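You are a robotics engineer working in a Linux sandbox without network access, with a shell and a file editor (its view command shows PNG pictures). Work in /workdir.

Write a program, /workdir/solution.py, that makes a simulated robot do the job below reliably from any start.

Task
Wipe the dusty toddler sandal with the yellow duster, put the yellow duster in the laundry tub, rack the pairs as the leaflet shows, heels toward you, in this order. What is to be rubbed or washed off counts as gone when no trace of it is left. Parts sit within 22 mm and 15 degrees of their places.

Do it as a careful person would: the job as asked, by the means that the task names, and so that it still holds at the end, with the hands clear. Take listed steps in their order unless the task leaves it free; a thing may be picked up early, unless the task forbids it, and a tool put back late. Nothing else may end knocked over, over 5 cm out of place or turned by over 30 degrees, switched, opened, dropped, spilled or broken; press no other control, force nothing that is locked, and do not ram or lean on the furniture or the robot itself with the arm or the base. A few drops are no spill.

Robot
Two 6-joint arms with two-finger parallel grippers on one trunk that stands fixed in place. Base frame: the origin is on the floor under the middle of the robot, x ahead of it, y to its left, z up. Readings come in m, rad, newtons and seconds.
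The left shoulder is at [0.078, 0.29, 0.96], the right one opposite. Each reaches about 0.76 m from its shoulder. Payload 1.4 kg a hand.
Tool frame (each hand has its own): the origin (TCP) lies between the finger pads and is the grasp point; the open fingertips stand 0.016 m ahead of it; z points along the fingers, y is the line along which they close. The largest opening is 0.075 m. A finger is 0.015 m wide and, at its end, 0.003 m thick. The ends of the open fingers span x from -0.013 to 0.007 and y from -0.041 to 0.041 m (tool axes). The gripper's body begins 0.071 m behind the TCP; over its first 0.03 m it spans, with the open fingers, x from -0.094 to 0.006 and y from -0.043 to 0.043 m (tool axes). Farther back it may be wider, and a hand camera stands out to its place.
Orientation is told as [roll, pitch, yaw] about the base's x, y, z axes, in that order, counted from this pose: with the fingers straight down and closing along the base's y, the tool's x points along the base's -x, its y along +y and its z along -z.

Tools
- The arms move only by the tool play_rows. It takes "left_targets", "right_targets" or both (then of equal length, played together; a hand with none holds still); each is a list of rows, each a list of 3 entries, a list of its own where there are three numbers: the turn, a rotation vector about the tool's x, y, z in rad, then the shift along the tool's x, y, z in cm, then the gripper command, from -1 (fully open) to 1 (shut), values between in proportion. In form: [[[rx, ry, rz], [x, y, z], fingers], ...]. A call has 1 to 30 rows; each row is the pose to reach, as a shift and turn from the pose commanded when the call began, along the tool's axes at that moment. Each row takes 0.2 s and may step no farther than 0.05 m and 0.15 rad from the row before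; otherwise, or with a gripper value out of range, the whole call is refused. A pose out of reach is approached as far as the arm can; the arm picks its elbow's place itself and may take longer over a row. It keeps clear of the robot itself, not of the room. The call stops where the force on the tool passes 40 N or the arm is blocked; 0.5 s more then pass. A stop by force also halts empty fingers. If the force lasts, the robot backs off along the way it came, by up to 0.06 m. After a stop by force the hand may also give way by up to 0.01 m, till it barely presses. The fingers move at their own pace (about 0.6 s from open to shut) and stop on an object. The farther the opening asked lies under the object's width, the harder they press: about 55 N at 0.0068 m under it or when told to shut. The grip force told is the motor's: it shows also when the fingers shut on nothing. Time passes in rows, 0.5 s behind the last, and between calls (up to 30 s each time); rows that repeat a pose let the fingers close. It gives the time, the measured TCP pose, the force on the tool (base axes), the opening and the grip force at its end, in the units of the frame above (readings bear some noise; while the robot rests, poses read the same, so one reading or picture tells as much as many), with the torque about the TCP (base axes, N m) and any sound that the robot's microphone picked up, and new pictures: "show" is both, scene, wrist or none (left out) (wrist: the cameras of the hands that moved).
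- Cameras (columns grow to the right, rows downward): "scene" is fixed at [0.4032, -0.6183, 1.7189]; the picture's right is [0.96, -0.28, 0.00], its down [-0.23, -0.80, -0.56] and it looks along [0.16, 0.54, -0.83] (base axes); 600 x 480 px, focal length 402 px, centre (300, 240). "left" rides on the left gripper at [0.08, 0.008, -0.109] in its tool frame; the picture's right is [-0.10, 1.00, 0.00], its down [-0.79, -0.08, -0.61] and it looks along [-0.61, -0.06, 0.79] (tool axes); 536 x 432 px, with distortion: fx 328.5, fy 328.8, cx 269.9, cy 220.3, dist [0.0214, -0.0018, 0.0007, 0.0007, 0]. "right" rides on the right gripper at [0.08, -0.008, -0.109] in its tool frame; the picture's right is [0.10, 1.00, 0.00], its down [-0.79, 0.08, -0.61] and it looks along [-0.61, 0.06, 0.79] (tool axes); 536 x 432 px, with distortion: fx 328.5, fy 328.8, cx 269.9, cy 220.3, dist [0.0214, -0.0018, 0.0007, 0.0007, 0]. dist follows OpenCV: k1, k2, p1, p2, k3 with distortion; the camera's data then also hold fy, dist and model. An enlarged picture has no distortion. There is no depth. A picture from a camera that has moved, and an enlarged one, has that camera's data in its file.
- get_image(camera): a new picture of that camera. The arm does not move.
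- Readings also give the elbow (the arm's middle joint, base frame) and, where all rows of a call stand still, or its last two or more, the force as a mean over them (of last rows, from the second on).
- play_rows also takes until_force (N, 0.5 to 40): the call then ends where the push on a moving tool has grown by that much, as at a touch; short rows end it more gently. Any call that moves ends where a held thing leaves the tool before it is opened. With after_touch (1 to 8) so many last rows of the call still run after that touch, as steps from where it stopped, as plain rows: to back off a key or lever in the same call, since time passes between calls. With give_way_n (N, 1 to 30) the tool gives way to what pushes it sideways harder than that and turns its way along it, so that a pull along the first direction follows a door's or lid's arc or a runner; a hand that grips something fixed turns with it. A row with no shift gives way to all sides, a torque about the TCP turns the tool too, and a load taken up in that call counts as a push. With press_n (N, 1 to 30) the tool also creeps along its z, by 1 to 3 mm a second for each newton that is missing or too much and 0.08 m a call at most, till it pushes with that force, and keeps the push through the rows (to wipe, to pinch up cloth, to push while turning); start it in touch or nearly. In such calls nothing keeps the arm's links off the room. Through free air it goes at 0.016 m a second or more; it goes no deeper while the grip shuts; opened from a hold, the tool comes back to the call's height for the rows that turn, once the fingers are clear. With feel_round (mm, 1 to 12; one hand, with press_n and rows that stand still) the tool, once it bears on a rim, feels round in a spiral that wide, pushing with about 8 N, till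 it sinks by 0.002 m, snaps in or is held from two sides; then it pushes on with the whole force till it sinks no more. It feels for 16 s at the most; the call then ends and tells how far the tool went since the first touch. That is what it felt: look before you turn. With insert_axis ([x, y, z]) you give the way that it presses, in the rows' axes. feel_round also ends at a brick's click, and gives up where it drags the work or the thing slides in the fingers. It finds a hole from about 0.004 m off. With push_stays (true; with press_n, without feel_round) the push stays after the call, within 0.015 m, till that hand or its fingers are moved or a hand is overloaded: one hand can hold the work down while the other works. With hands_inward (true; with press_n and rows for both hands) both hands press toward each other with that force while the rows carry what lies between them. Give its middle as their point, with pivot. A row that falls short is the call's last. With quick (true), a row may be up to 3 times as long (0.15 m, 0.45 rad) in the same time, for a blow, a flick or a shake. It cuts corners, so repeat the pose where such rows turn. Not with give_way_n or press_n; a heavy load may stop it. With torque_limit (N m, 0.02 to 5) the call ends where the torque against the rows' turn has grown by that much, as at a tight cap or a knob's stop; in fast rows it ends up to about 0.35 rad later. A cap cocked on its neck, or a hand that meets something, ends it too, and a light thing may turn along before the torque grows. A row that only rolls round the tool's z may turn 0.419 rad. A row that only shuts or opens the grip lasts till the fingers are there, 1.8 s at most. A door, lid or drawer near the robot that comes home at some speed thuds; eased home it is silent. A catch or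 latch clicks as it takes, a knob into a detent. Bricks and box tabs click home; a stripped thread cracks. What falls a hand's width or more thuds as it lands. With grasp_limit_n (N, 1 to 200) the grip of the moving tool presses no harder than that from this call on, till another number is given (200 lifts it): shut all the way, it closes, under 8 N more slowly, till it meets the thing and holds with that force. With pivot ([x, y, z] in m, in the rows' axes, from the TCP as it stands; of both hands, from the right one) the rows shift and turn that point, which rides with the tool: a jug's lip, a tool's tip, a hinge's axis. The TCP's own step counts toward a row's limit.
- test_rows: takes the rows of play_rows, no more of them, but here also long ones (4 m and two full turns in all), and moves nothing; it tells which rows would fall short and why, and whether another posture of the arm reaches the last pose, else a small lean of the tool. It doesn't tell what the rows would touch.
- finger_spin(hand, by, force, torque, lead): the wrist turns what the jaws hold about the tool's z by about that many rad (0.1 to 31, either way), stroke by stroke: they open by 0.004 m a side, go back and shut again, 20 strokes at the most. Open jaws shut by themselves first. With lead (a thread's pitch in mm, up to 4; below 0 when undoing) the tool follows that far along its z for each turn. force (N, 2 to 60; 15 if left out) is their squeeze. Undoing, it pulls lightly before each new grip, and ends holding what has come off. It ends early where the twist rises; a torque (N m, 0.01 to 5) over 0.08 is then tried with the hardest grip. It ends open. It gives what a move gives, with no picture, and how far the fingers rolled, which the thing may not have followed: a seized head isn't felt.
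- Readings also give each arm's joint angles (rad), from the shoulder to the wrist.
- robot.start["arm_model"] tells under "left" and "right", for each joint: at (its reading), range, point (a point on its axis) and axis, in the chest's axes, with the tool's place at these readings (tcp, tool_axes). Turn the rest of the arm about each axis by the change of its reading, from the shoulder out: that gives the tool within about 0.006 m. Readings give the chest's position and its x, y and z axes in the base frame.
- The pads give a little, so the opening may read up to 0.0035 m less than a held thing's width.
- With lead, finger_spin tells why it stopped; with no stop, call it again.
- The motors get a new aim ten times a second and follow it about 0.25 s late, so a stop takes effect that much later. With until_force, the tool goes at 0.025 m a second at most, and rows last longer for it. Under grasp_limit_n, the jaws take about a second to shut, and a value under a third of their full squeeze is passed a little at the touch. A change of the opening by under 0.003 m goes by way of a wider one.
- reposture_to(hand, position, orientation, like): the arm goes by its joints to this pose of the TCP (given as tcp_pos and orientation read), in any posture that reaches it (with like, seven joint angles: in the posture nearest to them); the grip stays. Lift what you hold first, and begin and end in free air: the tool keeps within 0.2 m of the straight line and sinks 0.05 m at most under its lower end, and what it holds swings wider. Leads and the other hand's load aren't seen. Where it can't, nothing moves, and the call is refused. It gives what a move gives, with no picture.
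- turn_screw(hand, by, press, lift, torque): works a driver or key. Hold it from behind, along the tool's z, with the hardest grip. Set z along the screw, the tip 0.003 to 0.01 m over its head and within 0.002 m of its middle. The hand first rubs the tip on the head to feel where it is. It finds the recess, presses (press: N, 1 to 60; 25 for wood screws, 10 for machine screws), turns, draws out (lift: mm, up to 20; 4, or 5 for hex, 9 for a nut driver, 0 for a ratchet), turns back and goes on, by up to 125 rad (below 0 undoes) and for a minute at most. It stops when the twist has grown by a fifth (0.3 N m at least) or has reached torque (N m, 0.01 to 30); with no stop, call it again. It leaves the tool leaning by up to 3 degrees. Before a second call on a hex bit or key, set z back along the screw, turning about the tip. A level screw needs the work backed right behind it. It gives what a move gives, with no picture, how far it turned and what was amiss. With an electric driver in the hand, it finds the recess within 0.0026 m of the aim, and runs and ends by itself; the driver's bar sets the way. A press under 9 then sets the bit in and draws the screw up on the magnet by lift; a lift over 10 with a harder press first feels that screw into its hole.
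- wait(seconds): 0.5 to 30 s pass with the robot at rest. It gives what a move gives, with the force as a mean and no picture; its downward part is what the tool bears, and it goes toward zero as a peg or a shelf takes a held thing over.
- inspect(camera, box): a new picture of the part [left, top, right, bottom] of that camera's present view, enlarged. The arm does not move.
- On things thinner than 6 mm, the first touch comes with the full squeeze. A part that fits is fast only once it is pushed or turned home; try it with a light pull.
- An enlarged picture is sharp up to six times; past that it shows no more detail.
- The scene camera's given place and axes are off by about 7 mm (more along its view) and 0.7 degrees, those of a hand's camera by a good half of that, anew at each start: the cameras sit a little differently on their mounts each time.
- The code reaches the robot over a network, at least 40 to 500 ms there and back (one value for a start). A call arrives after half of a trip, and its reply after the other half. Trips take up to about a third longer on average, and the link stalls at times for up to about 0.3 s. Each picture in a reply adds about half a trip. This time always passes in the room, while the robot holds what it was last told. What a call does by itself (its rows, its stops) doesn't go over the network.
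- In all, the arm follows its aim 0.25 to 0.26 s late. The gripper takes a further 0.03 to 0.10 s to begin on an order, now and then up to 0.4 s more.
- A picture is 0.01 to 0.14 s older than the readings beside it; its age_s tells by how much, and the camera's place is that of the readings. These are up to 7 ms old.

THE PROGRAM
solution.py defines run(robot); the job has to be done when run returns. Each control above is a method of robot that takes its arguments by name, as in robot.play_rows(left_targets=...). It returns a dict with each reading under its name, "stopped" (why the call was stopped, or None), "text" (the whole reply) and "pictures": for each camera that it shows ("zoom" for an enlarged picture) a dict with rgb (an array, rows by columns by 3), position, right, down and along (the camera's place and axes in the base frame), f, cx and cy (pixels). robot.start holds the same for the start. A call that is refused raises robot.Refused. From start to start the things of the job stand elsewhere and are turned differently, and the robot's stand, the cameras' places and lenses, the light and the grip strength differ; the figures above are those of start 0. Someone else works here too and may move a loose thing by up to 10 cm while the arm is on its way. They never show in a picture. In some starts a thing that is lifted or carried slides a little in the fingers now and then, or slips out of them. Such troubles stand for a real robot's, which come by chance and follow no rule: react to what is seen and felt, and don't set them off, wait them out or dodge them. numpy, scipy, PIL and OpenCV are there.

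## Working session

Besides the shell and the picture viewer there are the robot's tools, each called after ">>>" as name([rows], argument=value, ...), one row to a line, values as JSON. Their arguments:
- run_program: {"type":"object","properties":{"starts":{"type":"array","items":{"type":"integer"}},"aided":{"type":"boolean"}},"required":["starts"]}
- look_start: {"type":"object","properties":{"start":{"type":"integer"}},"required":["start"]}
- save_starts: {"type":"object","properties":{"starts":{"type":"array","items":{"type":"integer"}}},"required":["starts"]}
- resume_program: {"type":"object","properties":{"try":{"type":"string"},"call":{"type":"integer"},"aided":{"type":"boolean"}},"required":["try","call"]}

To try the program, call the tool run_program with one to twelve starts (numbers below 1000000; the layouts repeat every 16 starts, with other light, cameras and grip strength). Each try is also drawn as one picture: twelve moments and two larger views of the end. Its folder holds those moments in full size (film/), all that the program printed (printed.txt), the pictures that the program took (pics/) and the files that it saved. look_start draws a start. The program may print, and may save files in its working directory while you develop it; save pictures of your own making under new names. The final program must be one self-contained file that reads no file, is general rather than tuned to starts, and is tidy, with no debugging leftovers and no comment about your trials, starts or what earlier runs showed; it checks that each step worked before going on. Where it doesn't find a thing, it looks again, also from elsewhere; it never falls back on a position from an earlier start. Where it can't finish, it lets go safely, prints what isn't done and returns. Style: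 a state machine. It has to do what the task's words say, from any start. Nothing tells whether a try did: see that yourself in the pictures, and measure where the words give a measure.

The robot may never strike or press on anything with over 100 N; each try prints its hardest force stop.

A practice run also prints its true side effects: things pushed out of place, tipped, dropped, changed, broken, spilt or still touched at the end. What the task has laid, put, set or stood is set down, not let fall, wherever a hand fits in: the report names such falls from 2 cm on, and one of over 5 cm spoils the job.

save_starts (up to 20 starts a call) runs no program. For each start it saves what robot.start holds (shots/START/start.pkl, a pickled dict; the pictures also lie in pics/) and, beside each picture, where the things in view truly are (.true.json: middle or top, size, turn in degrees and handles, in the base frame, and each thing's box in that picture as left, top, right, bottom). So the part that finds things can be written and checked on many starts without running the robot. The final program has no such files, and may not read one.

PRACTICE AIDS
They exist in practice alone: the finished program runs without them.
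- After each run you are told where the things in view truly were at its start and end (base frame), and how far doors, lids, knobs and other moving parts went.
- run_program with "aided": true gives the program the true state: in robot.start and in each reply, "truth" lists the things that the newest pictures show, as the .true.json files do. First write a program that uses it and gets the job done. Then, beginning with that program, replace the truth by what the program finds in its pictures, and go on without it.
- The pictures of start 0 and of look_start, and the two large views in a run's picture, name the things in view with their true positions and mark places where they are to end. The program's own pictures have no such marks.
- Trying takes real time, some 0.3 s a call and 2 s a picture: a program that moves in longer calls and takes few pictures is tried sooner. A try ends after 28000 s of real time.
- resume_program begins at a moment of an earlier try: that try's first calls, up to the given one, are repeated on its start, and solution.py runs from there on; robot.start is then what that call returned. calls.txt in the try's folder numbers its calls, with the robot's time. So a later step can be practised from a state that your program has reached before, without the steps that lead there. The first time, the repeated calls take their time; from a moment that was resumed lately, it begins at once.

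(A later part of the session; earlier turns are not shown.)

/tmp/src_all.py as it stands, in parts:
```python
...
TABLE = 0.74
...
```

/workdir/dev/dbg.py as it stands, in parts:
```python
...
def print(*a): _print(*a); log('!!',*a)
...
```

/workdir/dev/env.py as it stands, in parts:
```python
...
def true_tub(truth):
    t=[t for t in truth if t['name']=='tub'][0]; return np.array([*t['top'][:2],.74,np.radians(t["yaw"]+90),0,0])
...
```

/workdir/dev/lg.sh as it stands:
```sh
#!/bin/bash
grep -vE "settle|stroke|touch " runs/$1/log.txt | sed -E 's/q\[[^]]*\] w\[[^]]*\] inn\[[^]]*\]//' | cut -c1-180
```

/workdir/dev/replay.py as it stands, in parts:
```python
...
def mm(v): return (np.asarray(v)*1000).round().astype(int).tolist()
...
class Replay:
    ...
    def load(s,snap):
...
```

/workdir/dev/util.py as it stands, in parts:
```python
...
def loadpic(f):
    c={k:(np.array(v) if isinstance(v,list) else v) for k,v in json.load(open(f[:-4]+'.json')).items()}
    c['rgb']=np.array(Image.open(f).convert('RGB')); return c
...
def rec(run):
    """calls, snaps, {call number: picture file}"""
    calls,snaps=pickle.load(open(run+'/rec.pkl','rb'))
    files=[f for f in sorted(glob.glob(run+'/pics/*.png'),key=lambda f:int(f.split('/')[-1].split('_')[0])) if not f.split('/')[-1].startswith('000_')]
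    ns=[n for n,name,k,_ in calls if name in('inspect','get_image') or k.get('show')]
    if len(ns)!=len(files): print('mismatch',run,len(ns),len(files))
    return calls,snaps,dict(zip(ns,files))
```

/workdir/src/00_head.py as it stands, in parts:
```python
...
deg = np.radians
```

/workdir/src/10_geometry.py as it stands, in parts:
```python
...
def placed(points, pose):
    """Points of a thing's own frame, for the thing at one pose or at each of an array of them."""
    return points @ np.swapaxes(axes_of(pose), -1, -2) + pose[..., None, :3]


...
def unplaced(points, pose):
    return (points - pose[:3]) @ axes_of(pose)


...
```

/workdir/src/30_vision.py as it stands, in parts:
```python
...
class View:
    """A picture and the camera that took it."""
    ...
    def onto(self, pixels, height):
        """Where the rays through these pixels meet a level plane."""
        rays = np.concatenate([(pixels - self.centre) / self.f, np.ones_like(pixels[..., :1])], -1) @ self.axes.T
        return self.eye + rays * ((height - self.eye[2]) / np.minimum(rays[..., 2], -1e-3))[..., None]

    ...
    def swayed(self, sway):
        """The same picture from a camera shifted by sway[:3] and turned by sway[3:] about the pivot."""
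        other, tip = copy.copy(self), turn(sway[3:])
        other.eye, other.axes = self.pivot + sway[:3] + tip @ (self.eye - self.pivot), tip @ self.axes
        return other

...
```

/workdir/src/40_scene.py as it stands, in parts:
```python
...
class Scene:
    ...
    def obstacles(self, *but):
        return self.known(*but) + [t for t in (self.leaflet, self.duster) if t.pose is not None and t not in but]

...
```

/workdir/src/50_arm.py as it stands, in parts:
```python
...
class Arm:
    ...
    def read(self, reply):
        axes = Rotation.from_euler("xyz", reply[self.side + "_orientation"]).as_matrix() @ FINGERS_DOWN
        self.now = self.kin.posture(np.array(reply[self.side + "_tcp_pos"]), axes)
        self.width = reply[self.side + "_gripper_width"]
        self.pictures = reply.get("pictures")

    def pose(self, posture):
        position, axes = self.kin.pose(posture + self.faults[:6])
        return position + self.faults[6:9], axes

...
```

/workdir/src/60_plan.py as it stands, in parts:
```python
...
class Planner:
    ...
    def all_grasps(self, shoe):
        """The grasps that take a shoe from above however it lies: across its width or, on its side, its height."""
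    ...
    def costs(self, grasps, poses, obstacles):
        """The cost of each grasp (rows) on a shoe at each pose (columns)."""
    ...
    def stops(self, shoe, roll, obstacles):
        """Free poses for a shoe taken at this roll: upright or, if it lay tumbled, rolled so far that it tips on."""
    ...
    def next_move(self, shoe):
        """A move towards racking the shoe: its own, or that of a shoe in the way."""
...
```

View /workdir/dev/a.png

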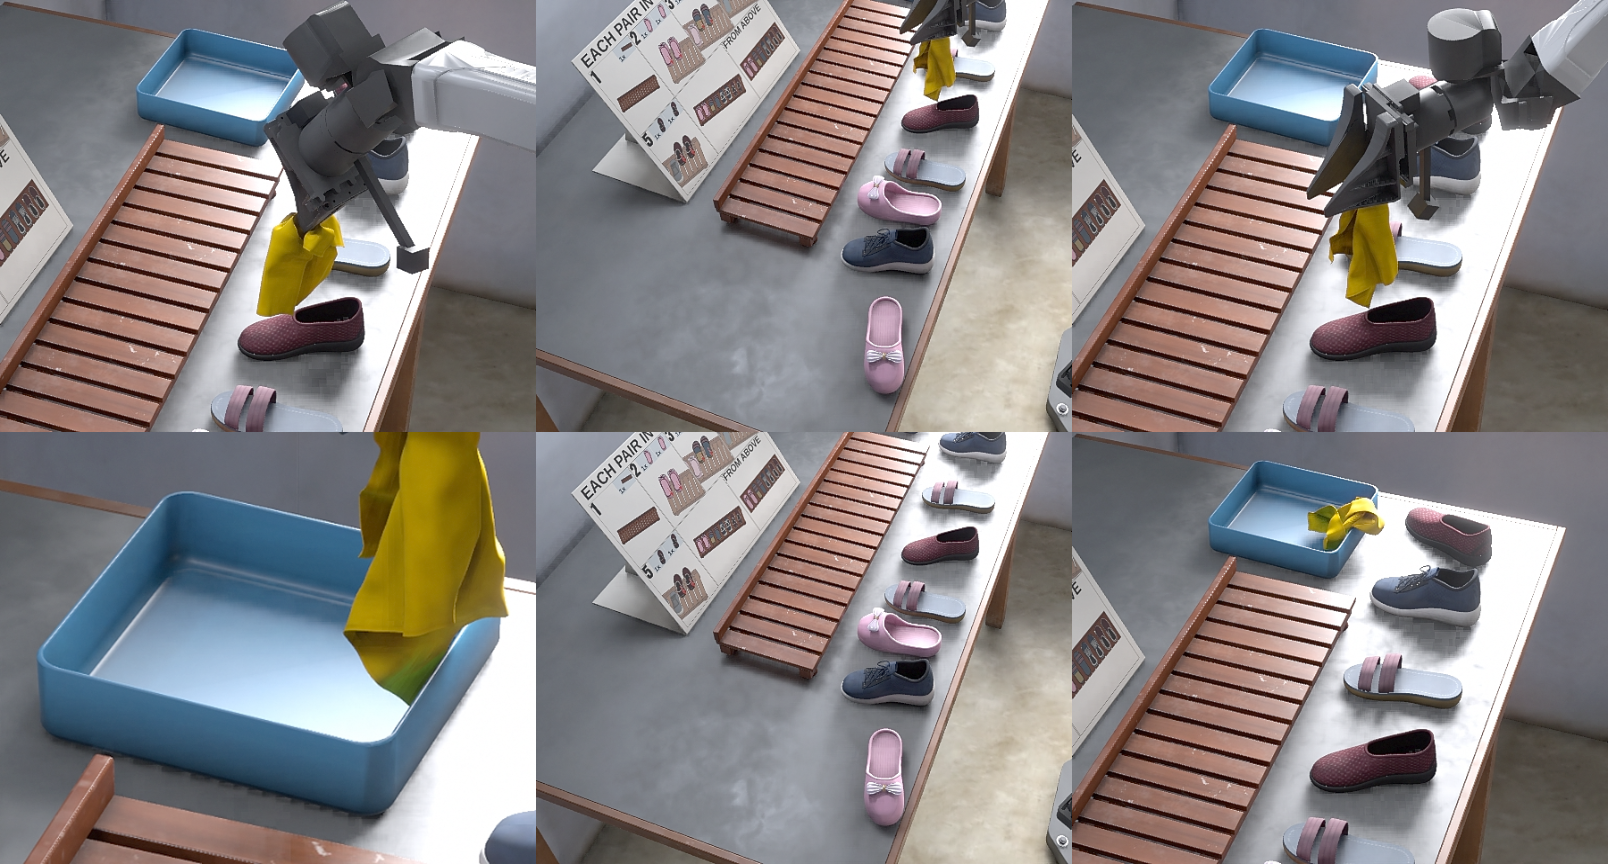

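```bash
cd /workdir; for f in runs/0[23]*/log.txt; do grep -A6 "HAND_OVER" $f | grep "grip#" | grep duster | awk -v f=$f '{printf "%s ", $4}'; done; echo; cat src/30_vision.py | sed -n 1,110p; cat dev/env.py
```

```text
w0.0021 w0.0033 w0.0026 w0.0021 w0.0020 w0.0028 w0.0021 w0.0046 w0.0054 w0.0016 w0.0018 w0.0018 w0.0020 w0.0019 w0.0022 w0.0025 w0.0021 w0.0016 w0.0018 w0.0054 w0.0016 w0.0022 w0.0024 w0.0045 w0.0040 w0.0028 w0.0021 w0.0198 w0.0055 w0.0015 w0.0028 w0.0015 w0.0020 w0.0020 w0.0021 w0.0313 w0.0019 w0.0023 w0.0026 w0.0037 w0.0023 w0.0017 w0.0020 
# ---------------------------------------------------------------- reading pictures

NOTHING = np.zeros((0, 3, 3))


def colour_cast(tones):
    """The tint that grey things have in a picture: the middle of the commonest of its weak colours."""
    tints = tones[(tones[:, 2] > 3.5) & (tones[:, 2] < 5.5), :2]
    casts = grid(span(0.2, 0.02), span(0.2, 0.02))
    votes = np.exp(-((tints[::10, None] - casts) ** 2).sum(2) / 0.002 - (casts ** 2).sum(1) / 0.03).sum(0)
    greys = tints[np.abs(tints - casts[votes.argmax()]).max(1) < 0.13]
    return np.median(greys, 0) if len(greys) > 200 else 0.0


class View:
    """A picture and the camera that took it."""

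    def __init__(self, picture):
        rgb, self.f = np.ascontiguousarray(picture["rgb"]), float(picture["f"])
        self.centre = np.array([picture["cx"], picture["cy"]], float)
        self.eye = np.array(picture["position"], float)
        self.axes = Rotation.from_matrix(np.stack([picture[k] for k in ("right", "down", "along")], 1)).as_matrix()
        self.size = np.array(rgb.shape[1::-1])
        if picture.get("dist") is not None:
            lens = np.array([[self.f, 0, self.centre[0]], [0, picture["fy"], self.centre[1]], [0, 0, 1]])
            rgb = cv2.undistort(rgb, lens, np.array(picture["dist"]))
        self.rgb, self.slopes = rgb, {}
        red, green, blue = np.moveaxis(np.log(cv2.GaussianBlur(rgb.astype(np.float32), (0, 0), 0.7) + 12), -1, 0)
        self.tones = np.stack([red - green, blue - green, (red + green + blue) / 3], -1)
        self.tones[..., :2] -= colour_cast(self.tones[::4, ::4].reshape(-1, 3))
        self.likeness = self.colour_likeness()
        self.yellow = ndimage.binary_opening((self.likeness[HUES["yellow"]] > 0.5) & (self.tones[..., 1] < -0.7))
        self.hidden = cv2.dilate(self.yellow.astype(np.uint8), np.ones((5, 5)))
        self.pivot = self.eye

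    def project(self, points):
        local = (points - self.eye) @ self.axes
        depth = np.maximum(local[..., 2], 0.01)
        return self.centre + self.f * local[..., :2] / depth[..., None], depth

    def shows(self, points):
        at = self.project(points)[0].round().astype(int)
        inside = np.clip(at, 8, self.size - 9)
        return (at == inside).all(-1) & (self.hidden[inside[..., 1], inside[..., 0]] == 0)

    def onto(self, pixels, height):
        """Where the rays through these pixels meet a level plane."""
        rays = np.concatenate([(pixels - self.centre) / self.f, np.ones_like(pixels[..., :1])], -1) @ self.axes.T
        return self.eye + rays * ((height - self.eye[2]) / np.minimum(rays[..., 2], -1e-3))[..., None]

    def scale(self, point):
        return self.f / self.project(point)[1]

    def swayed(self, sway):
        """The same picture from a camera shifted by sway[:3] and turned by sway[3:] about the pivot."""
        other, tip = copy.copy(self), turn(sway[3:])
        other.eye, other.axes = self.pivot + sway[:3] + tip @ (self.eye - self.pivot), tip @ self.axes
        return other

    def unswayed(self, points, sways):
        """Where the points would have to be to look as they do from each of the swayed cameras."""
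        return self.pivot + (points - self.pivot - sways[:, None, :3]) @ turn(sways[:, 3:])

    def hide(self, triangles=NOTHING, balls=()):
        """Leave out of all matching what lies behind these triangles and balls (x, y, z, radius)."""
        for corners in self.project(triangles)[0].round().astype(np.int32):
            cv2.fillConvexPoly(self.hidden, corners, 1)
        for ball in balls:
            at = self.project(ball[:3])[0].clip(-1e6, 1e6).round().astype(int)
            cv2.circle(self.hidden, at.tolist(), int(ball[3] * self.scale(ball[:3])), 1, -1)

    def colour_likeness(self):
        """For each pixel and colour, how much it speaks for (up to 1) or against (down to -1) that colour."""
        red, blue, light = np.moveaxis(self.tones, -1, 0).copy()
        odds = []
        for hue, saturation, spread, across, brightness, bright_spread in COLOURS.values():
            c, s = float(np.cos(deg(hue))), float(np.sin(deg(hue)))
            off = 1 + (((c * red + s * blue - saturation) / spread) ** 2 + ((c * blue - s * red) / across) ** 2
                       + ((light - brightness) / bright_spread) ** 2) / 6
            odds.append(0.01 + 1 / (spread * across * bright_spread * np.sqrt(off) * (off * off) ** 2))
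        odds = np.array(odds)
        usual = (odds[HUES["table"]] + odds.mean(0)) / 2
        odds[HUES["footbed"]] += odds[HUES["dust"]]
        glare = self.rgb.min(2) > 240
        return np.clip(np.log(odds / usual) / 2.5, -1, 1) * (1 - 0.8 * glare.astype(np.float32))

    def colour(self, points, colours):
        """The likeness of the pixels at these points to the colours with these numbers."""
        at = self.project(points)[0].round().astype(int)
        inside = np.clip(at, 0, self.size - 1)
        return self.likeness[colours, inside[..., 1], inside[..., 0]] * (at == inside).all(-1)

    def lined(self, points):
        """The share of these points at which the picture shows a fine dark line."""
        at = self.project(points[self.shows(points)])[0].round().astype(int)
        lines = cv2.morphologyEx(self.tones[..., 2].copy(), cv2.MORPH_BLACKHAT, np.ones((7, 7))) > 0.05
        return lines[at[:, 1], at[:, 0]].sum() / max(len(at), 1)

    def edge(self, at, normals, blur):
        """How clearly (0 to 1) an edge with this normal runs through each pixel position."""
        level = max(0, int(round(2 * np.log2(blur / 0.7))))
        if level not in self.slopes:
            blur = 0.7 * 2 ** (level / 2)
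            tones = cv2.GaussianBlur(self.tones * np.float32([2.2, 2.2, 1.7]), (0, 0), blur * 0.8) * (blur / 8)
            dx, dy = cv2.Sobel(tones, -1, 1, 0), cv2.Sobel(tones, -1, 0, 1)
            self.slopes[level] = np.stack([(dx * dx).sum(2), (dx * dy).sum(2), (dy * dy).sum(2)], -1)
        xx, xy, yy = np.moveaxis(cv2.remap(self.slopes[level], at.astype(np.float32), None, cv2.INTER_LINEAR), -1, 0)
        across = xx * normals[:, 0] ** 2 + 2 * xy * normals[:, 0] * normals[:, 1] + yy * normals[:, 1] ** 2
        clear = np.maximum(np.sqrt(np.abs(across)) - np.sqrt(np.abs(xx + yy - across)), 0)
        return clear / (clear + 0.06)
import sys,os; sys.path.insert(0,'/workdir/dev')
from util import *; from data import *
def _load(upto):
    code=''.join(open(f).read() for f in sorted(glob.glob('/workdir/src/*.py')) if os.path.basename(f)<upto)
    open('/tmp/src_all.py','w').write(code); return compile(code,'/tmp/src_all.py','exec')
exec(_load(globals().get('UPTO','4')))
CAM=pickle.load(open('/workdir/dev/fit.pkl','rb'))[1]
def true_view(pic,s):
    v=View(pic); v.eye=v.eye+CAM[s][:3]; v.axes=v.axes@turn(CAM[s][3:]); return v
def true_shoes(truth):
    T=[t for t in truth if kind(t)]; out=[]
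    for t in T:
        mate=[o for o in T if o is not t and kind(o)==kind(t)]
        foot=1 if (not mate or (t['centre'][1]>mate[0]['centre'][1])==(kind(t)=='sandal')) else -1
        out.append((kind(t),foot,tpose(t)))
    return out
def true_rack(d):
    r=np.round((d['rack'][:2]-[.721,.05])/.05)*.05+[.721,.05]; return np.array([r[0],r[1],.74,0,0,0])
def true_tub(truth):
    t=[t for t in truth if t['name']=='tub'][0]; return np.array([*t['top'][:2],.74,np.radians(t["yaw"]+90),0,0])
NONE=np.zeros((0,3,3))
def outline(im,view,shape,pose,col=(0,255,0),others=NONE):
    u=view.project(placed(shape.points,pose))[0]
    for e in shape.marks(view,pose,others)[2]: poly(im,u[e],col)
    return im
```

```bash
cd /workdir; cat src/50_arm.py; sed -n 110,283p src/30_vision.py
```

```text
# ---------------------------------------------------------------- moving an arm

def hand_balls(opening):
    """The outside of a hand, as balls (x, y, z, radius in tool axes): fingers first, then body, wrist and camera."""
    finger = np.array([(5, 3, 16), (-7, 3, 16), (7, 5, 0), (-20, 4, 0), (7, 9, -15), (-32, 5, -15), (7, 14, -30),
                       (-45, 6, -30), (7, 23, -51), (-30, 16, -51), (-68, 8, -44), (-90, 8, -58), (7, 34, -60)]) / 1000
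    finger = np.c_[finger + [0, opening / 2, 0], np.zeros(len(finger))]
    rest = np.array([(-10, 27, -85, 17), (-10, -27, -85, 17), (-78, 27, -85, 17), (-78, -27, -85, 17),
                     (-44, 0, -166, 50), (40, 0, -130, 12), (89, 8, -121, 20), (89, -8, -121, 20)]) / 1000
    return np.vstack([finger, finger * [1, -1, 1, 1], rest])


# By how much each joint's order has to lead it to overcome its friction (rad).
FRICTION = np.array([0.0035, 0.013, 0.005, 0.004, 0.0045, 0.0045])

# How large an arm's faults may be: each joint against its reading, the arm's place, the camera's shift and turn.
FAULTS = np.array([0.012, 0.006, 0.006, 0.055, 0.03, 0.03] + [0.012, 0.012, 0.006] + [0.003] * 3 + [0.007] * 3)
TRUST = 0.85


class Arm:
    """Plays tool paths and keeps the latest readings. Poses are as the scene camera has them, postures as read.

    The `faults` lead from the one to the other. They are learnt from the hand's pictures; `doubt` is their covariance.
    """

    def __init__(self, robot, side):
        self.robot, self.side = robot, side
        self.kin = Kinematics(robot.start["arm_model"][side], np.array(robot.start["chest position"]))
        self.faults, self.doubt, self.mount = np.zeros(len(FAULTS)), np.diag(FAULTS ** 2), None
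        self.read(robot.start)
        self.wanted, self.ordered = self.now, self.now
        self.opening, self.load = self.width, None
        self.rest = self.resting_posture(np.array(robot.start["pictures"]["scene"]["position"]))

    def resting_posture(self, eye):
        """A posture beside the robot, swung and folded back until the arm does not hide the table from this eye."""
        table = grid(np.arange(0.38, 0.86, 0.04), span(0.6, 0.04), [TABLE])
        postures = np.linspace([1.15, 1.5, 1.6, 1.45, 0, 0], [1.7, 1.75, 2.0, 1.3, 0, 0], 6)
        postures[:, 0] *= SIDES[self.side]
        return min(postures, key=lambda posture: (clearance(eye, table, self.balls(posture)) < 0).sum())

    def read(self, reply):
        axes = Rotation.from_euler("xyz", reply[self.side + "_orientation"]).as_matrix() @ FINGERS_DOWN
        self.now = self.kin.posture(np.array(reply[self.side + "_tcp_pos"]), axes)
        self.width = reply[self.side + "_gripper_width"]
        self.pictures = reply.get("pictures")

    def pose(self, posture):
        position, axes = self.kin.pose(posture + self.faults[:6])
        return position + self.faults[6:9], axes

    def posture(self, position, axes):
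        return self.kin.posture(position - self.faults[6:9], axes) - self.faults[:6]

    def slack(self, position, axes):
        return self.kin.slack(self.posture(position, axes))

    @property
    def position(self):
        return self.pose(self.now)[0]

    @property
    def axes(self):
        return self.pose(self.now)[1]

    @property
    def aim(self):
        return self.pose(self.wanted)[0]

    @property
    def lag(self):
        """How far the tool stands above its aim."""
        return self.position[2] - self.aim[2]

    @property
    def parked(self):
        return np.abs(self.now - self.rest).max() < 0.1

    @property
    def holds(self):
        """The thing that the fingers were shut on, as long as they still feel it."""
        return self.load if self.width > 0.0006 else None

    @property
    def influence(self):
        """How each of the faults (columns) sways the hand's camera."""
        positions, axes = self.pose(self.now + 1e-4 * np.eye(6))
        joints = np.c_[positions - self.position, turn_vector(axes @ self.axes.T)].T / 1e-4
        return np.c_[joints, np.eye(6, 3), np.kron(np.eye(2), self.axes)]

    @property
    def spread(self):
        """The covariance of the sway that the hand's camera may have."""
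        return self.influence @ self.doubt @ self.influence.T + np.diag([0.001] * 3 + [0.006] * 3) ** 2

    def learn(self, sway, spread):
        """A picture, not fully trusted, has shown the camera to be swayed by this much, with this covariance left."""
        gain = self.doubt @ self.influence.T @ np.linalg.inv(self.spread)
        drift = np.diag(np.minimum(0.12 * FAULTS, 0.002)) ** 2
        self.doubt = self.doubt - TRUST * gain @ (self.spread - spread) @ gain.T + drift
        self.faults = self.faults + gain @ sway

    def photograph(self):
        """A picture of this hand's camera, taken with open fingers, as a view from where the hand is taken to be."""
        self.stand(show="wrist")
        view = View(self.pictures[self.side])
        view.pivot, axes = self.kin.pose(self.now)
        view = view.swayed(np.r_[self.position - view.pivot, turn_vector(self.axes @ axes.T)])
        if self.mount is None:
            self.mount = mount_error(view, self.position, self.axes, self.width)
        view.eye, view.pivot = view.eye + self.axes @ self.mount, self.position
        view.hide(finger_cover(self.position, self.axes, self.width))
        return view.swayed(self.influence[:, 9:] @ self.faults[9:])

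    def balls(self, posture):
        """Balls that cover the whole arm in a posture."""
        joints, axes = self.kin.chain(posture + self.faults[:6])
        links = np.linspace(joints[:3], joints[1:4], 7).reshape(-1, 3)
        hand = hand_balls(self.width)
        centres = np.vstack([links, joints[-1] + hand[:, :3] @ axes.T]) + self.faults[6:9]
        return np.c_[centres, np.r_[np.linspace([0.06, 0.09, 0.08], [0.08, 0.08, 0.1], 7).ravel(), hand[:, 3] + 0.02]]

    def follow(self, postures, step=0.04):
        """Pass through closely spaced postures in rows of about `step` metres, each joint's order leading it."""
        wanted = np.vstack([self.wanted, self.kin.limited(postures)])
        orders = [self.ordered]
        for before, after in zip(wanted, wanted[1:]):
            orders.append(after + np.clip(orders[-1] - before + 6 * (after - before), -FRICTION, FRICTION))
        positions, axes = self.kin.pose(np.array(orders))
        turns = turn_vector(axes[1:] @ np.swapaxes(axes[:-1], 1, 2))
        legs = np.maximum(np.linalg.norm(np.diff(positions, axis=0), axis=1) / step,
                          np.linalg.norm(turns, axis=1) / min(0.14, 5 * step))
        marks = np.r_[0, np.cumsum(legs + 1e-9)]
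        rows = make_interp_spline(marks, orders, k=1)(np.linspace(0, marks[-1], int(marks[-1]) + 2)[1:])
        for first in range(0, len(rows), 30):
            self.play(rows[first:first + 30])
        self.wanted = wanted[-1]

    def play(self, orders, **options):
        (start, start_axes), (positions, axes) = self.kin.pose(self.ordered), self.kin.pose(orders)
        fingers = float(np.clip(1 - 2 * self.opening / FULL_OPENING, -1, 1))
        turns, shifts = turn_vector(start_axes.T @ axes), 100 * (positions - start) @ start_axes
        rows = [[by.tolist(), shift.tolist(), fingers] for by, shift in zip(turns, shifts)]
        reply = self.robot.play_rows(**{self.side + "_targets": rows}, **options)
        self.read(reply)
        self.ordered = orders[-1]
        if reply["stopped"] or "out of reach" in reply["text"]:
            self.wanted = self.ordered = self.now
            raise Trouble(f"the {self.side} hand was stopped: {reply['stopped'] or 'out of reach'}")

    def stand(self, rows=1, **options):
        self.play(np.tile(self.ordered, (rows, 1)), **options)

    def grip(self, thing):
        self.opening, self.load = 0.0, thing
        self.stand(3)

    def release(self, opening):
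        self.opening, self.load = min(opening, FULL_OPENING), None
        self.stand(3)

    def move(self, position, step, axes=None):
        """Move the aim in a straight line."""
        start, start_axes = self.pose(self.wanted)
        twist = np.zeros(3) if axes is None else turn_vector(axes @ start_axes.T)
        parts = np.linspace(0, 1, 21)[1:, None]
        self.follow(self.posture(start + parts * (position - start), turn(parts * twist) @ start_axes), step)

    def shift(self, by, step):
        self.move(self.aim + by, step)

    def settle(self, position, axes, within=0.003, tries=2):
        """Make up for what the soft joints still lag, in free air. Gives what is left of the way."""
        for _ in range(tries):
            twist = turn_vector(axes @ self.axes.T)
            if np.linalg.norm(position - self.position) < within and np.linalg.norm(twist) < 12 * within:
                break
            lags = self.posture(position, axes) - self.now
            self.follow(self.wanted + np.linspace(0, 0.8, 5)[1:, None] * lags, 0.008)
        return position - self.position


        return clear / (clear + 0.06)


# How well colours and edges agree, the share of the thing that shows, and the length of its edges in the picture.
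Fit = namedtuple("Fit", "pose colour edges share length", defaults=[None, 0.0, 0.0, 0.0, 0.0])


def merit(fit):
    return fit.colour + 2 * fit.edges


class Pattern:
    """What a shape at a pose shows in a view, behind the triangles of other things."""

    def __init__(self, view, shape, pose, others=NOTHING):
        faces, self.areas, edges = shape.marks(view, pose, others)
        self.middles, self.colours = shape.middles[faces], shape.colours[faces]
        ends = view.project(placed(shape.points, pose))[0][edges]
        run = ends[:, 1] - ends[:, 0]
        self.lengths = np.linalg.norm(run, axis=1) + 1e-6
        self.normals = run[:, ::-1] * [-1, 1] / self.lengths[:, None]
        self.points = shape.points[edges].mean(1)
        self.usable = len(edges) > 10 and self.areas.sum() > 0.1
        self.scale = np.median(view.scale(placed(self.points, pose))) if self.usable else 0.0

    def match(self, view, put, blur):
        """How well colours and edges (blurred by so many metres) agree with the picture, where `put` takes them."""
        colour = view.colour(put(self.middles), self.colours) @ self.areas
        edges = view.edge(view.project(put(self.points))[0], self.normals, blur * self.scale) @ self.lengths
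        return colour, edges / self.lengths.sum()

    def rate(self, view, pose):
        if not self.usable:
            return Fit(pose)
        colour, edges = self.match(view, lambda points: placed(points, pose[None]), 0.0007)
        return Fit(pose, colour[0] / self.areas.sum(), edges[0], self.areas.sum(), self.lengths.sum())

    def pulls(self, view, at, reach):
        """For each piece of edge, the way (mm) to the nearest clear edge in the picture, and its weight."""
        per_mm, steps = self.scale / 1000, span(reach, reach / 12)
        clear = view.edge(at + (steps * per_mm)[:, None, None] * self.normals, self.normals, 0.25 * reach * per_mm)
        best = (clear * np.exp(-1.4 * (steps / reach) ** 2)[:, None]).argmax(0)
        trust = clear[best, np.arange(len(best))] ** 2 / (1 + (3 * steps[best] / reach) ** 2)
        return steps[best], np.minimum(self.lengths / per_mm, 12) / 15 * trust


def patterns(view, shapes, poses, others=NOTHING):
    solids = [placed(shape.triangles, pose) for shape, pose in zip(shapes, poses)]
    return [Pattern(view, shape, pose, np.vstack([others] + solids[:i] + solids[i + 1:]))
            for i, (shape, pose) in enumerate(zip(shapes, poses))]


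def near_colour(view, colour, places, radius):
    """Those of a grid of places (rows, columns, xyz) that have a patch of the colour within the radius."""
    patch = ndimage.uniform_filter(view.colour(places + 0.03 * UP, HUES[colour]), 3) > 0.35
    step = np.linalg.norm(places[1, 0, :2] - places[0, 0, :2])
    return places[(ndimage.distance_transform_edt(~patch) * step <= radius) & view.shows(places) & patch.any()]


def upright(headings):
    """The turns (heading, pitch, roll) of a thing that stands level with these headings, given in degrees."""
    return deg(grid(headings, [0], [0]))


def search(view, shape, places, turns, others=NOTHING, count=6, apart=0.025):
    """The best rough matches of a shape that rests on one of the places in one of the turns, no two of them alike."""
    found = [np.zeros((0, 7))]
    tiles = np.floor(places[:, :2] / 0.09)
    for angles in turns:
        lift = -placed(shape.points, np.r_[0, 0, 0, angles])[:, 2].min() * UP
        for tile in np.unique(tiles, axis=0):
            part = places[(tiles == tile).all(1)] + lift
            middle = np.r_[part.mean(0), angles]
            pattern = Pattern(view, shape, middle, others)
            if pattern.usable:
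                shifts = (part - middle[:3])[:, None]
                colour, edges = pattern.match(view, lambda points: placed(points, middle) + shifts, 0.0035)
                edges *= min(1.0, 3 * pattern.areas.sum())
                found.append(np.c_[part, np.tile(angles, (len(part), 1)), colour + 2 * edges])
    found, best = np.vstack(found), []
    while len(best) < count and len(found):
        best.append(found[found[:, 6].argmax(), :6])
        found = found[(np.linalg.norm(found[:, :3] - best[-1][:3], axis=1) > apart)
                      | (np.cos(found[:, 3:6] - best[-1][3:]).min(1) < 0.7)]
    return best


def adjust(view, shapes, poses, gives, spread, sway=np.zeros(6), others=NOTHING, reaches=(7, 5, 4, 3, 2, 1.5)):
    """Pull the edges of shapes onto those of the picture, looking so many mm far in turn.

    Each shape's outline may shift by about its entry in `gives`; a level one stays level and at its height.
    The camera may sway with the covariance `spread`. Gives the sway, the covariance that is left to it, and the fits.
    """
    spreads = [np.diag(np.repeat([give, give / shape.radius], 3)) ** 2 for shape, give in zip(shapes, gives)]
    normal = stiffness = np.linalg.inv(block_diag(spread, *spreads))
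    state = np.r_[sway, np.zeros(6 * len(shapes))]
    for number, reach in enumerate((*reaches, None)):
        camera, now = view.swayed(state[:6]), np.reshape(poses, (-1, 6)) + state[6:].reshape(-1, 6)
        if number % 3 == 0 or reach is None:
            seen = patterns(camera, shapes, now, others)
        if reach is None:
            fits = [pattern.rate(camera, pose) for pattern, pose in zip(seen, now)]
            return state[:6], np.linalg.inv(normal)[:6, :6], fits
        normal, pull = stiffness.copy(), -stiffness @ state
        cameras = [view.swayed(state[:6] + 1e-4 * unit) for unit in np.eye(6)]
        for i, pattern in enumerate(seen):
            if pattern.usable:
                free = np.arange(6) if askew(poses[i]) else np.array([0, 1, 3])
                points = placed(pattern.points, now[i])
                at = camera.project(points)[0]
                moved = [other.project(points)[0] for other in cameras]
                moved += list(camera.project(placed(pattern.points, now[i] + 1e-4 * np.eye(6)[free]))[0])
                slopes = ((np.array(moved) - at) * pattern.normals).sum(2) * 1e7 / pattern.scale
                ways, weights = pattern.pulls(camera, at, reach)
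                index = np.r_[0:6, 6 + 6 * i + free]
                normal[np.ix_(index, index)] += (slopes * weights) @ slopes.T
                pull[index] += (slopes * weights) @ ways
        state += np.linalg.solve(normal, pull)


def refine(view, shape, pose, others=NOTHING, give=0.03):
    """The fit of one shape near a pose, in the picture of a camera whose place is taken as given."""
    return adjust(view, [shape], [pose], [give], 1e-12 * np.eye(6), others=others)[2][0]


def rough_sways(view, shapes, poses, spread):
    """Some guesses at how far a camera is swayed from its given place, going by things at known poses."""
    random, root = np.random.default_rng(0), np.linalg.cholesky(spread)
    seen = [(pattern, pose) for pattern, pose in zip(patterns(view, shapes, poses), poses) if pattern.usable]
    for width in (0.8, 1.3, 2.0):
        draws = np.vstack([np.zeros(6), width * random.normal(size=(1500, 6))])
        for blur, scatter in ((0.006, 0.3), (0.004, 0.15), (0.003, 0.07), (0.002, 0.0)):
            scores, sways = -0.01 * (draws ** 2).sum(1), draws @ root.T
            for pattern, pose in seen:
                colour, edges = pattern.match(view, lambda points: view.unswayed(placed(points, pose), sways), blur)
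                scores += (colour / pattern.areas.sum() + 2 * edges) * min(1, pattern.lengths.sum() / 500)
            best = draws[np.argsort(-scores)[:15]]
            draws = np.vstack([best, np.repeat(best, 30, 0) + width * scatter * random.normal(size=(450, 6))])
        yield root @ best[0]


def best_sway(view, shapes, poses, gives, spread):
    """How far a camera is swayed from its given place, going by things at known poses; see adjust."""
    def score(result):
        sway, _, fits = result
        return sum(merit(fit) * min(1, fit.length / 500) for fit in fits) - 0.01 * sway @ np.linalg.solve(spread, sway)

    guesses = rough_sways(view, shapes, poses, spread)
    return max((adjust(view, shapes, poses, gives, spread, sway) for sway in guesses), key=score)[0]


def finger_cover(position, axes, width):
    """Triangles that stand for what the gripper hides from its own camera."""
    finger = np.array([(0.005, 0.002, 0.019), (-0.005, -0.001, 0.018), (-0.085, 0.0, -0.062), (0.007, 0.034, -0.062)])
    both = [(finger + [0, width / 2, 0]) * [1, side, 1] for side in (1, -1)]
    body = np.array([(0.007, 0.08, -0.06), (0.007, -0.08, -0.06), (-0.09, -0.08, -0.06), (-0.09, 0.08, -0.06)])
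    return position + np.array([quad[corners] for quad in both + [body] for corners in ([0, 1, 2], [0, 2, 3])]) @ axes.T


def mount_error(view, position, axes, width):
    """How far (tool axes) a hand's camera sits from its given place, going by the fingers' edges in its picture."""
    lines = np.array([[(-45.5, 1.5, -29), (-5.5, 0, 16.5)], [(4.5, 3, 16.5), (6.5, 7, -14)],
                      [(6.5, 7, -14), (6.5, 23, -51)]])
    lines = lines[[0, 0, 1, 2]] / 1000 + [0, width / 2, 0]
    lines = np.vstack([lines, lines * [1, -1, 1]])
    along = np.linspace(0.08, 0.92, 8)[:, None, None]
    points = position + (lines[:, 0] + along * (lines[:, 1] - lines[:, 0])).reshape(-1, 3) @ axes.T
    run = np.tile(np.diff(view.project(position + lines @ axes.T)[0], axis=1)[:, 0], (8, 1))
    normals = run[:, ::-1] * [-1, 1] / np.linalg.norm(run, axis=1, keepdims=True)
    errors = grid(span(0.008, 0.001), span(0.009, 0.0005), span(0.006, 0.001))
    clear = view.edge(view.project(points - (errors @ axes.T)[:, None])[0], normals, 1.4).mean(1)
    return errors[(clear - 1000 * (errors ** 2).sum(1)).argmax()]
```

```bash
cd /workdir; cat > dev/t_intub.py <<'E'
import sys; sys.path.insert(0,'/workdir/dev')
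UPTO='9'
exec(open('/workdir/dev/env.py').read())
out=[]
for r in sorted(glob.glob('/workdir/runs/0[23]*')):
    if not os.path.exists(r+'/rec.pkl') or not os.path.isdir(r+'/pics'): continue
    try: calls,snaps,F=rec(r)
    except Exception as e: continue
    C={c[0]:c for c in calls}
    S=[s for s in snaps if isinstance(s['tag'],str)]
    for i,s in enumerate(S[:-2]):
        if s['tag']=='STOW_DUSTER' and S[i+1]['tag']=='SURVEY':
            n=S[i+1]['n']+2; tub=np.r_[S[i+2]['poses']['tub'],0,0][:6]
            if n not in F or s.get('sway') is None: continue
            v=View(loadpic(F[n])).swayed(s['sway'])
            labels=ndimage.label(v.yellow)[0]
            if labels.max()==0: print(r,'none'); continue
            cnt=np.bincount(labels.ravel())[1:]; pix=np.argwhere(labels==cnt.argmax()+1)[::3,::-1].astype(float)
            def ins(h,m=0): return (np.abs(unplaced(v.onto(pix,TABLE+h),tub)[:,:2])<np.array([.097,.09])+m).all(1)
            T=[t for t in C[n][3].get('truth') or [] if 'duster' in t['name'] or 'cloth' in t['name']]; TT=[t for t in C[n][3].get('truth') or [] if t['name']=='tub']
            tr=None
            if T and TT:
                c=np.array(T[0].get('centre',T[0].get('top'))); tr=(unplaced(c,true_tub(TT))*1000).round()
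            print(r[-11:],'eye',v.eye.round(2),'rim %.2f  rim+1 %.2f any %.2f'%(ins(.044).mean(),ins(.044,.004).mean(),(ins(.044)|ins(.06)).mean()),'mid',(unplaced(v.onto(pix,TABLE+.035),tub).mean(0)[:2]*1000).round(),'true',tr)
E
OMP_NUM_THREADS=1 python3 dev/t_intub.py 2>&1 | cut -c1-150 | awk '{print}' | tail -90
```

```text
mismatch /workdir/runs/037_start77 18 19
039_start80 eye [ 0.3  -0.82  1.47] rim 1.00  rim+1 1.00 any 1.00 mid [-26. -26.] true [-18.  13.  25.]
039_start81 eye [0.5  0.84 1.47] rim 1.00  rim+1 1.00 any 1.00 mid [-9. -1.] true [-14.  -8.  29.]
039_start83 eye [ 0.38 -0.55  1.75] rim 1.00  rim+1 1.00 any 1.00 mid [-20.  20.] true [-19.   3.  26.]
039_start84 eye [0.27 1.02 1.79] rim 0.86  rim+1 0.88 any 0.86 mid [-68.   0.] true [-82.   1.  37.]
039_start85 eye [ 0.59 -0.56  1.76] rim 1.00  rim+1 1.00 any 1.00 mid [-19. -12.] true [-15. -23.  19.]
039_start86 eye [0.3  1.1  1.74] rim 1.00  rim+1 1.00 any 1.00 mid [-4. 38.] true [-1. 27. 14.]
039_start87 eye [-0.02  0.62  2.05] rim 1.00  rim+1 1.00 any 1.00 mid [-7. 30.] true [ 3.  8. 21.]
039_start88 eye [0.36 0.9  1.44] rim 1.00  rim+1 1.00 any 1.00 mid [-3. 17.] true [-4. 10. 22.]
039_start89 eye [ 0.39 -0.64  1.66] rim 1.00  rim+1 1.00 any 1.00 mid [-48.  14.] true [-16.  18.  18.]
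039_start90 eye [0.26 0.76 2.04] rim 1.00  rim+1 1.00 any 1.00 mid [-9. 23.] true [ 2.  5. 21.]
039_start91 eye [0.4  0.52 1.72] rim 1.00  rim+1 1.00 any 1.00 mid [-9.  7.] true [-10. -10.  20.]
```

```bash
cd /workdir; cat dev/ed.py; grep -n "0\.097\|0\.044" src/*.py; dev/lg.sh 039_start82 | tail -50 | cut -c1-170
```

```text
def sub(f,a,b,n=1):
    f='/workdir/src/'+f; s=open(f).read(); assert s.count(a)>=1,(f,a); assert n!=1 or s.count(a)==1,(f,a,s.count(a)); open(f,'w').write(s.replace(a,b))
def between(f,a,b,new):
    f='/workdir/src/'+f; s=open(f).read(); i=s.index(a); j=s.index(b,i+1) if b else len(s); open(f,'w').write(s[:i]+new+s[j:])
src/20_shapes.py:131:    levels = ((0.95, 0.0), (1.0, 0.044), (0.93, 0.004), (0.5, 0.004), (0.0, 0.004))
src/20_shapes.py:132:    return Shape([(np.array([outline * [0.097, 0.09, 0] * size + z * UP for size, z in levels]), ["aqua"] * 4)])
src/40_scene.py:365:        inside = np.abs(unplaced(self.cloth, self.tub.pose)[:, :2]) < np.array([0.097, 0.09]) + margin
     leftness right sandal y-0.08 -10.7 side2 el90
   dust [-0.0139  0.0156] true[543, -97, 740] 4 tilt0 d[3, 21] 1
38 t88 TELL_FEET 
   sight#40 right  lsl:2.1/0.3 ltr:2.4/0.9
     left trainer moved[-3, 1] -1  true[533, -205, 740] 13 tilt0 d[0, 22] 1
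     leftness left trainer y-0.18 7.4 side-2 el100
40 t92 TELL_FEET 
   sight#42 right  lsl:2.6/1.0
     left slip-on moved[-2, -4] -1  true[511, -378, 740] 22 tilt0 d[4, 21] 1
     leftness left slip-on y-0.36 9.7 side-0 el100
   TOLD [np.True_, np.True_, np.True_, np.True_] left sandal
42 t97 SURVEY 
44 t97 CHOOSE 
44 t97 EXAMINE 
   sight#47 left  rcl:2.4/0.9
     right clog moved[14, 59] 1 [ 7. 93.] true[559, 534, 740] 116 tilt0 d[-23, 2] 5
47 t105 SURVEY 
49 t105 CHOOSE 
!! CHOOSE: there is no way to get at the right clog
49 t105 RECOVER 
50 t111 SURVEY 
52 t111 CHOOSE 
!! CHOOSE: there is no way to get at the right clog
52 t111 RECOVER 
52 t111 SURVEY 
54 t111 CHOOSE 
!! CHOOSE: there is no way to get at the right clog
54 t111 RECOVER 
54 t111 SURVEY 
56 t111 CHOOSE 
!! CHOOSE: there is no way to get at the right clog
56 t111 RECOVER 
56 t111 SURVEY 
58 t111 CHOOSE 
!! CHOOSE: there is no way to get at the right clog
58 t111 RECOVER 
58 t111 SURVEY 
60 t111 CHOOSE 
!! CHOOSE: there is no way to get at the right clog
60 t111 RECOVER 
60 t111 SURVEY 
62 t111 CHOOSE 
!! CHOOSE: there is no way to get at the right clog
62 t111 RECOVER 
62 t111 SURVEY 
64 t111 CHOOSE 
!! CHOOSE: there is no way to get at the right clog
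64 t111 GIVE_UP 
!! Not done: the sandal is not wiped clean; the duster is not in the tub; the left clog is not racked; the right clog is not racked; the left sandal is not racked; the ri
end calls 64 sim 111 real 226 cpu 42 rss 365
```

```bash
cd /workdir; cat > dev/t_reach.py <<'E'
exec(open('/workdir/dev/replay.py').read())
R=Replay('/workdir/runs/039_start82'); R.load([s for s in R.snaps if s['tag']=='CHOOSE'][-1])
sc=R.scene; pl=R.job.planner; shoe=sc.shoes[1]
print('rack',sc.rack.pose,'tub',sc.tub.pose)
for s in sc.shoes: print(s.name,mm(s.pose[:3]),np.degrees(s.pose[3:]).round())
for roll in (0,90):
  print('roll',roll,'share of headings with a grasp; rows x, columns y')
  ys=np.arange(-.65,.66,.1); print('     ',' '.join('%5.2f'%y for y in ys))
  for x in np.arange(.42,.76,.04):
    row=[]
    for y in ys:
        poses=np.array([[x,y,TABLE,h,0,deg(roll)] for h in deg(np.arange(0,360,15))])
        poses[:,2]+=TABLE-placed(shoe.shape.points,poses)[...,2].min(1)
        shoe.pose=poses[0]
        c=pl.costs(pl.all_grasps(shoe),poses,[]).min(0)
        row.append(np.isfinite(c).mean())
    print('%.2f '%x,' '.join('%5.2f'%v for v in row),flush=True)
E
time OMP_NUM_THREADS=1 timeout 550 python3 dev/t_reach.py
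```

```text
rack [0.7209 0.0716 0.74   0.0239 0.     0.    ] tub [ 0.7906 -0.3788  0.74   -0.1745  0.      0.    ]
left clog [521, 237, 740] [-1.  0.  0.]
right clog [536, 536, 770] [121.   7.  93.]
left sandal [523, 140, 740] [12.  0.  0.]
right sandal [546, -76, 740] [5. 0. 0.]
left trainer [533, -183, 740] [14.  0.  0.]
right trainer [528, 318, 740] [351.   0.   0.]
left slip-on [515, -357, 740] [23.  0.  0.]
right slip-on [523, 17, 740] [170.   0.   0.]
roll 0 share of headings with a grasp; rows x, columns y
      -0.65 -0.55 -0.45 -0.35 -0.25 -0.15 -0.05  0.05  0.15  0.25  0.35  0.45  0.55  0.65
0.42   1.00  1.00  1.00  1.00  1.00  1.00  1.00  1.00  1.00  1.00  1.00  1.00  1.00  1.00
0.46   1.00  1.00  1.00  1.00  1.00  1.00  1.00  1.00  1.00  1.00  1.00  1.00  1.00  1.00
0.50   1.00  1.00  1.00  1.00  1.00  1.00  1.00  1.00  1.00  1.00  1.00  1.00  1.00  1.00
0.54   1.00  1.00  1.00  1.00  1.00  1.00  1.00  1.00  1.00  1.00  1.00  1.00  1.00  1.00
0.58   0.75  1.00  1.00  1.00  1.00  1.00  1.00  1.00  1.00  1.00  1.00  1.00  1.00  0.83
0.62   0.62  0.83  1.00  1.00  1.00  1.00  1.00  1.00  1.00  1.00  1.00  1.00  0.83  0.71
0.66   0.29  0.67  0.75  0.92  0.92  0.38  0.38  0.33  0.29  0.29  0.54  0.83  0.67  0.46
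0.70   0.21  0.50  0.67  0.71  0.75  0.00  0.00  0.00  0.00  0.00  0.25  0.71  0.58  0.21
0.74   0.00  0.21  0.29  0.58  0.54  0.00  0.00  0.00  0.00  0.00  0.08  0.42  0.21  0.00
roll 90 share of headings with a grasp; rows x, columns y
      -0.65 -0.55 -0.45 -0.35 -0.25 -0.15 -0.05  0.05  0.15  0.25  0.35  0.45  0.55  0.65
0.42   1.00  1.00  1.00  1.00  1.00  1.00  1.00  1.00  1.00  1.00  1.00  1.00  1.00  1.00
0.46   1.00  1.00  1.00  1.00  1.00  1.00  1.00  1.00  1.00  1.00  1.00  1.00  1.00  1.00
0.50   1.00  1.00  1.00  1.00  1.00  1.00  1.00  1.00  1.00  1.00  1.00  1.00  1.00  1.00
0.54   0.92  1.00  1.00  1.00  1.00  1.00  1.00  1.00  1.00  1.00  1.00  1.00  1.00  0.96
0.58   0.79  0.96  1.00  1.00  1.00  1.00  1.00  1.00  1.00  1.00  1.00  1.00  1.00  0.83
0.62   0.67  0.83  0.96  1.00  1.00  1.00  0.92  0.92  0.88  0.79  0.79  1.00  0.92  0.71
0.66   0.50  0.75  0.83  0.92  0.92  0.42  0.38  0.38  0.33  0.29  0.62  0.83  0.75  0.54
0.70   0.21  0.54  0.71  0.75  0.75  0.00  0.00  0.00  0.00  0.00  0.25  0.67  0.58  0.25
0.74   0.00  0.25  0.50  0.62  0.58  0.00  0.00  0.00  0.00  0.00  0.08  0.58  0.21  0.04
real	0m55.989s
user	0m55.587s
sys	0m0.097s
```

```bash
cd /workdir; cat > dev/t_reach2.py <<'E'
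exec(open('/workdir/dev/replay.py').read())
R=Replay('/workdir/runs/039_start82'); R.load([s for s in R.snaps if s['tag']=='CHOOSE'][-1])
sc=R.scene; pl=R.job.planner; shoe=sc.shoes[1]
print('ground',sc.ground.round(2).tolist())
def study():
    ob=sc.obstacles(shoe); G=pl.all_grasps(shoe); take=pl.costs(G,shoe.pose[None],ob)[:,0]
    ok=np.flatnonzero(np.isfinite(take)); st=pl.stops(shoe,shoe.pose[5],ob); print(len(ok),'grasps',len(st),'stops')
    c=pl.costs([G[i] for i in ok],st,ob)
    print(sorted({(round(np.degrees(G[i].tilt)),round(np.degrees(G[i].roll)),round(G[i].facing),int(np.isfinite(r).sum())) for i,r in zip(ok,c)}))
study()
shoe.pose=np.array([.559,.554,.74,deg(116),0,0]); study()
m=pl.next_move(shoe); print(m.grasp[1:],m.target,m.cost)
E
time OMP_NUM_THREADS=1 timeout 550 python3 dev/t_reach2.py | cut -c1-1500
```

```text
ground [[0.8899999856948853, -0.3400000035762787], [0.8899999856948853, -0.3199999928474426], [0.7900000214576721, 0.3400000035762787], [0.7799999713897705, 0.3700000047683716], [0.550000011920929, 0.5899999737739563], [0.5299999713897705, 0.6000000238418579], [0.5299999713897705, 0.6000000238418579], [0.5099999904632568, 0.6000000238418579], [0.5099999904632568, 0.5899999737739563], [0.47999998927116394, 0.5199999809265137], [0.47999998927116394, 0.5099999904632568], [0.46000000834465027, 0.33000001311302185], [0.46000000834465027, 0.23999999463558197], [0.44999998807907104, -0.3700000047683716], [0.46000000834465027, -0.3799999952316284], [0.46000000834465027, -0.38999998569488525], [0.4699999988079071, -0.4000000059604645], [0.7099999785423279, -0.44999998807907104], [0.7300000190734863, -0.44999998807907104], [0.75, -0.44999998807907104], [0.7900000214576721, -0.46000000834465027], [0.800000011920929, -0.46000000834465027], [0.8199999928474426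, -0.4699999988079071], [0.8399999737739563, -0.4699999988079071], [0.8600000143051147, -0.4699999988079071], [0.8700000047683716, -0.44999998807907104], [0.8700000047683716, -0.4300000071525574], [0.8700000047683716, -0.41999998688697815], [0.8799999952316284, -0.3799999952316284], [0.8799999952316284, -0.3700000047683716], [0.8799999952316284, -0.3499999940395355]]
102 grasps 482 stops
[(-30, 108, 0, 0), (-24, 108, 0, 0), (-24, 108, 3, 0), (-18, 108, 0, 0), (-18, 108, 3, 0), (-12, 108, 0, 0), (-12, 108, 3, 0), (-6, 108, 0, 0), (-6, 108, 3, 0), (0, 108, 0, 0), (0, 108, 3, 0), (6, 108, 0, 0), (6, 108, 3, 0), (12, 108, 0, 0), (12, 108, 3, 0), (18, 108, 0, 0), (18, 108, 3, 0), (24, 108, 0, 0), (24, 108, 3, 0), (30, 108, 0, 0), (30, 108, 3, 0), (36, 108, 0, 0), (36, 108, 3, 0), (42, 108, 0, 0), (42, 108, 3, 0), (48, 108, 3, 0), (54, 108, 3, 0)]
106 grasps 482 stops
[(-30, 18, 0, 71), (-30, 18, 0, 78), (-30, 18, 0, 83), (-30, 18, 0, 84), (-30, 18, 3, 48), (-24, 18, 0, 81), (-24, 18, 0, 90), (-24, 18, 0, 93), (-24, 18, 0, 94), (-24, 18, 3, 38), (-24, 18, 3, 55), (-18, 18, 0, 93), (-18, 18, 0, 96), (-18, 18, 0, 105), (-18, 18, 0, 106), (-18, 18, 3, 29), (-18, 18, 3, 36), (-18, 18, 3, 50), (-18, 18, 3, 65), (-12, 18, 0, 99), (-12, 18, 0, 105), (-12, 18, 0, 117), (-12, 18, 0, 121), (-12, 18, 3, 40), (-12, 18, 3, 46), (-12, 18, 3, 68), (-12, 18, 3, 81), (-6, 18, 0, 109), (-6, 18, 0, 120), (-6, 18, 0, 128), (-6, 18, 0, 135), (-6, 18, 3, 59), (-6, 18, 3, 65), (-6, 18, 3, 80), (-6, 18, 3, 92), (0, 18, 0, 122), (0, 18, 0, 134), (0, 18, 0, 147), (0, 18, 0, 153), (0, 18, 3, 71), (0, 18, 3, 80), (0, 18, 3, 92), (0, 18, 3, 110), (6, 18, 0, 138), (6, 18, 0, 151), (6, 18, 0, 159), (6, 18, 0, 164), (6, 18, 3, 93), (6, 18, 3, 95), (6, 18, 3, 110), (6, 18, 3, 119), (12, 18, 0, 154), (12, 18,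 0, 164), (12, 18, 0, 170), (12, 18, 0, 171), (12, 18, 3, 106), (12, 18, 3, 113), (12, 18, 3, 127), (12, 18, 3, 138), (18, 18, 0, 167), (18, 18, 0, 173), (18, 18, 0, 177), (18, 18, 0, 178), (18, 18, 3, 120), (18, 18, 3, 129), (18, 18, 3, 146), (18, 18, 3, 157), (24, 18, 0, 176), (24, 18, 0, 178), (24, 18, 0, 180), (24, 18, 3, 143), (24, 18, 3, 148), (24, 18, 3, 160), (24, 18, 3, 164), (30, 18, 0, 154), (30, 18, 0, 155), (30, 18, 0, 158), (30, 18, 3, 146), (30, 18, 3, 154), (30, 18, 3, 157), (30, 18, 3, 160), (36, 18, 0, 127), (36, 18, 0, 129), (36, 18, 0, 132), (36, 18
((-0.04, 0, 0.025), 0.063, np.float64(0.20943951023931956), np.float64(0.3141592653589793), 0.0) [0.5409 0.4874 0.74   0.     0.     0.    ] 3.4275349180802346
real	0m3.734s
user	0m3.562s
sys	0m0.165s
```

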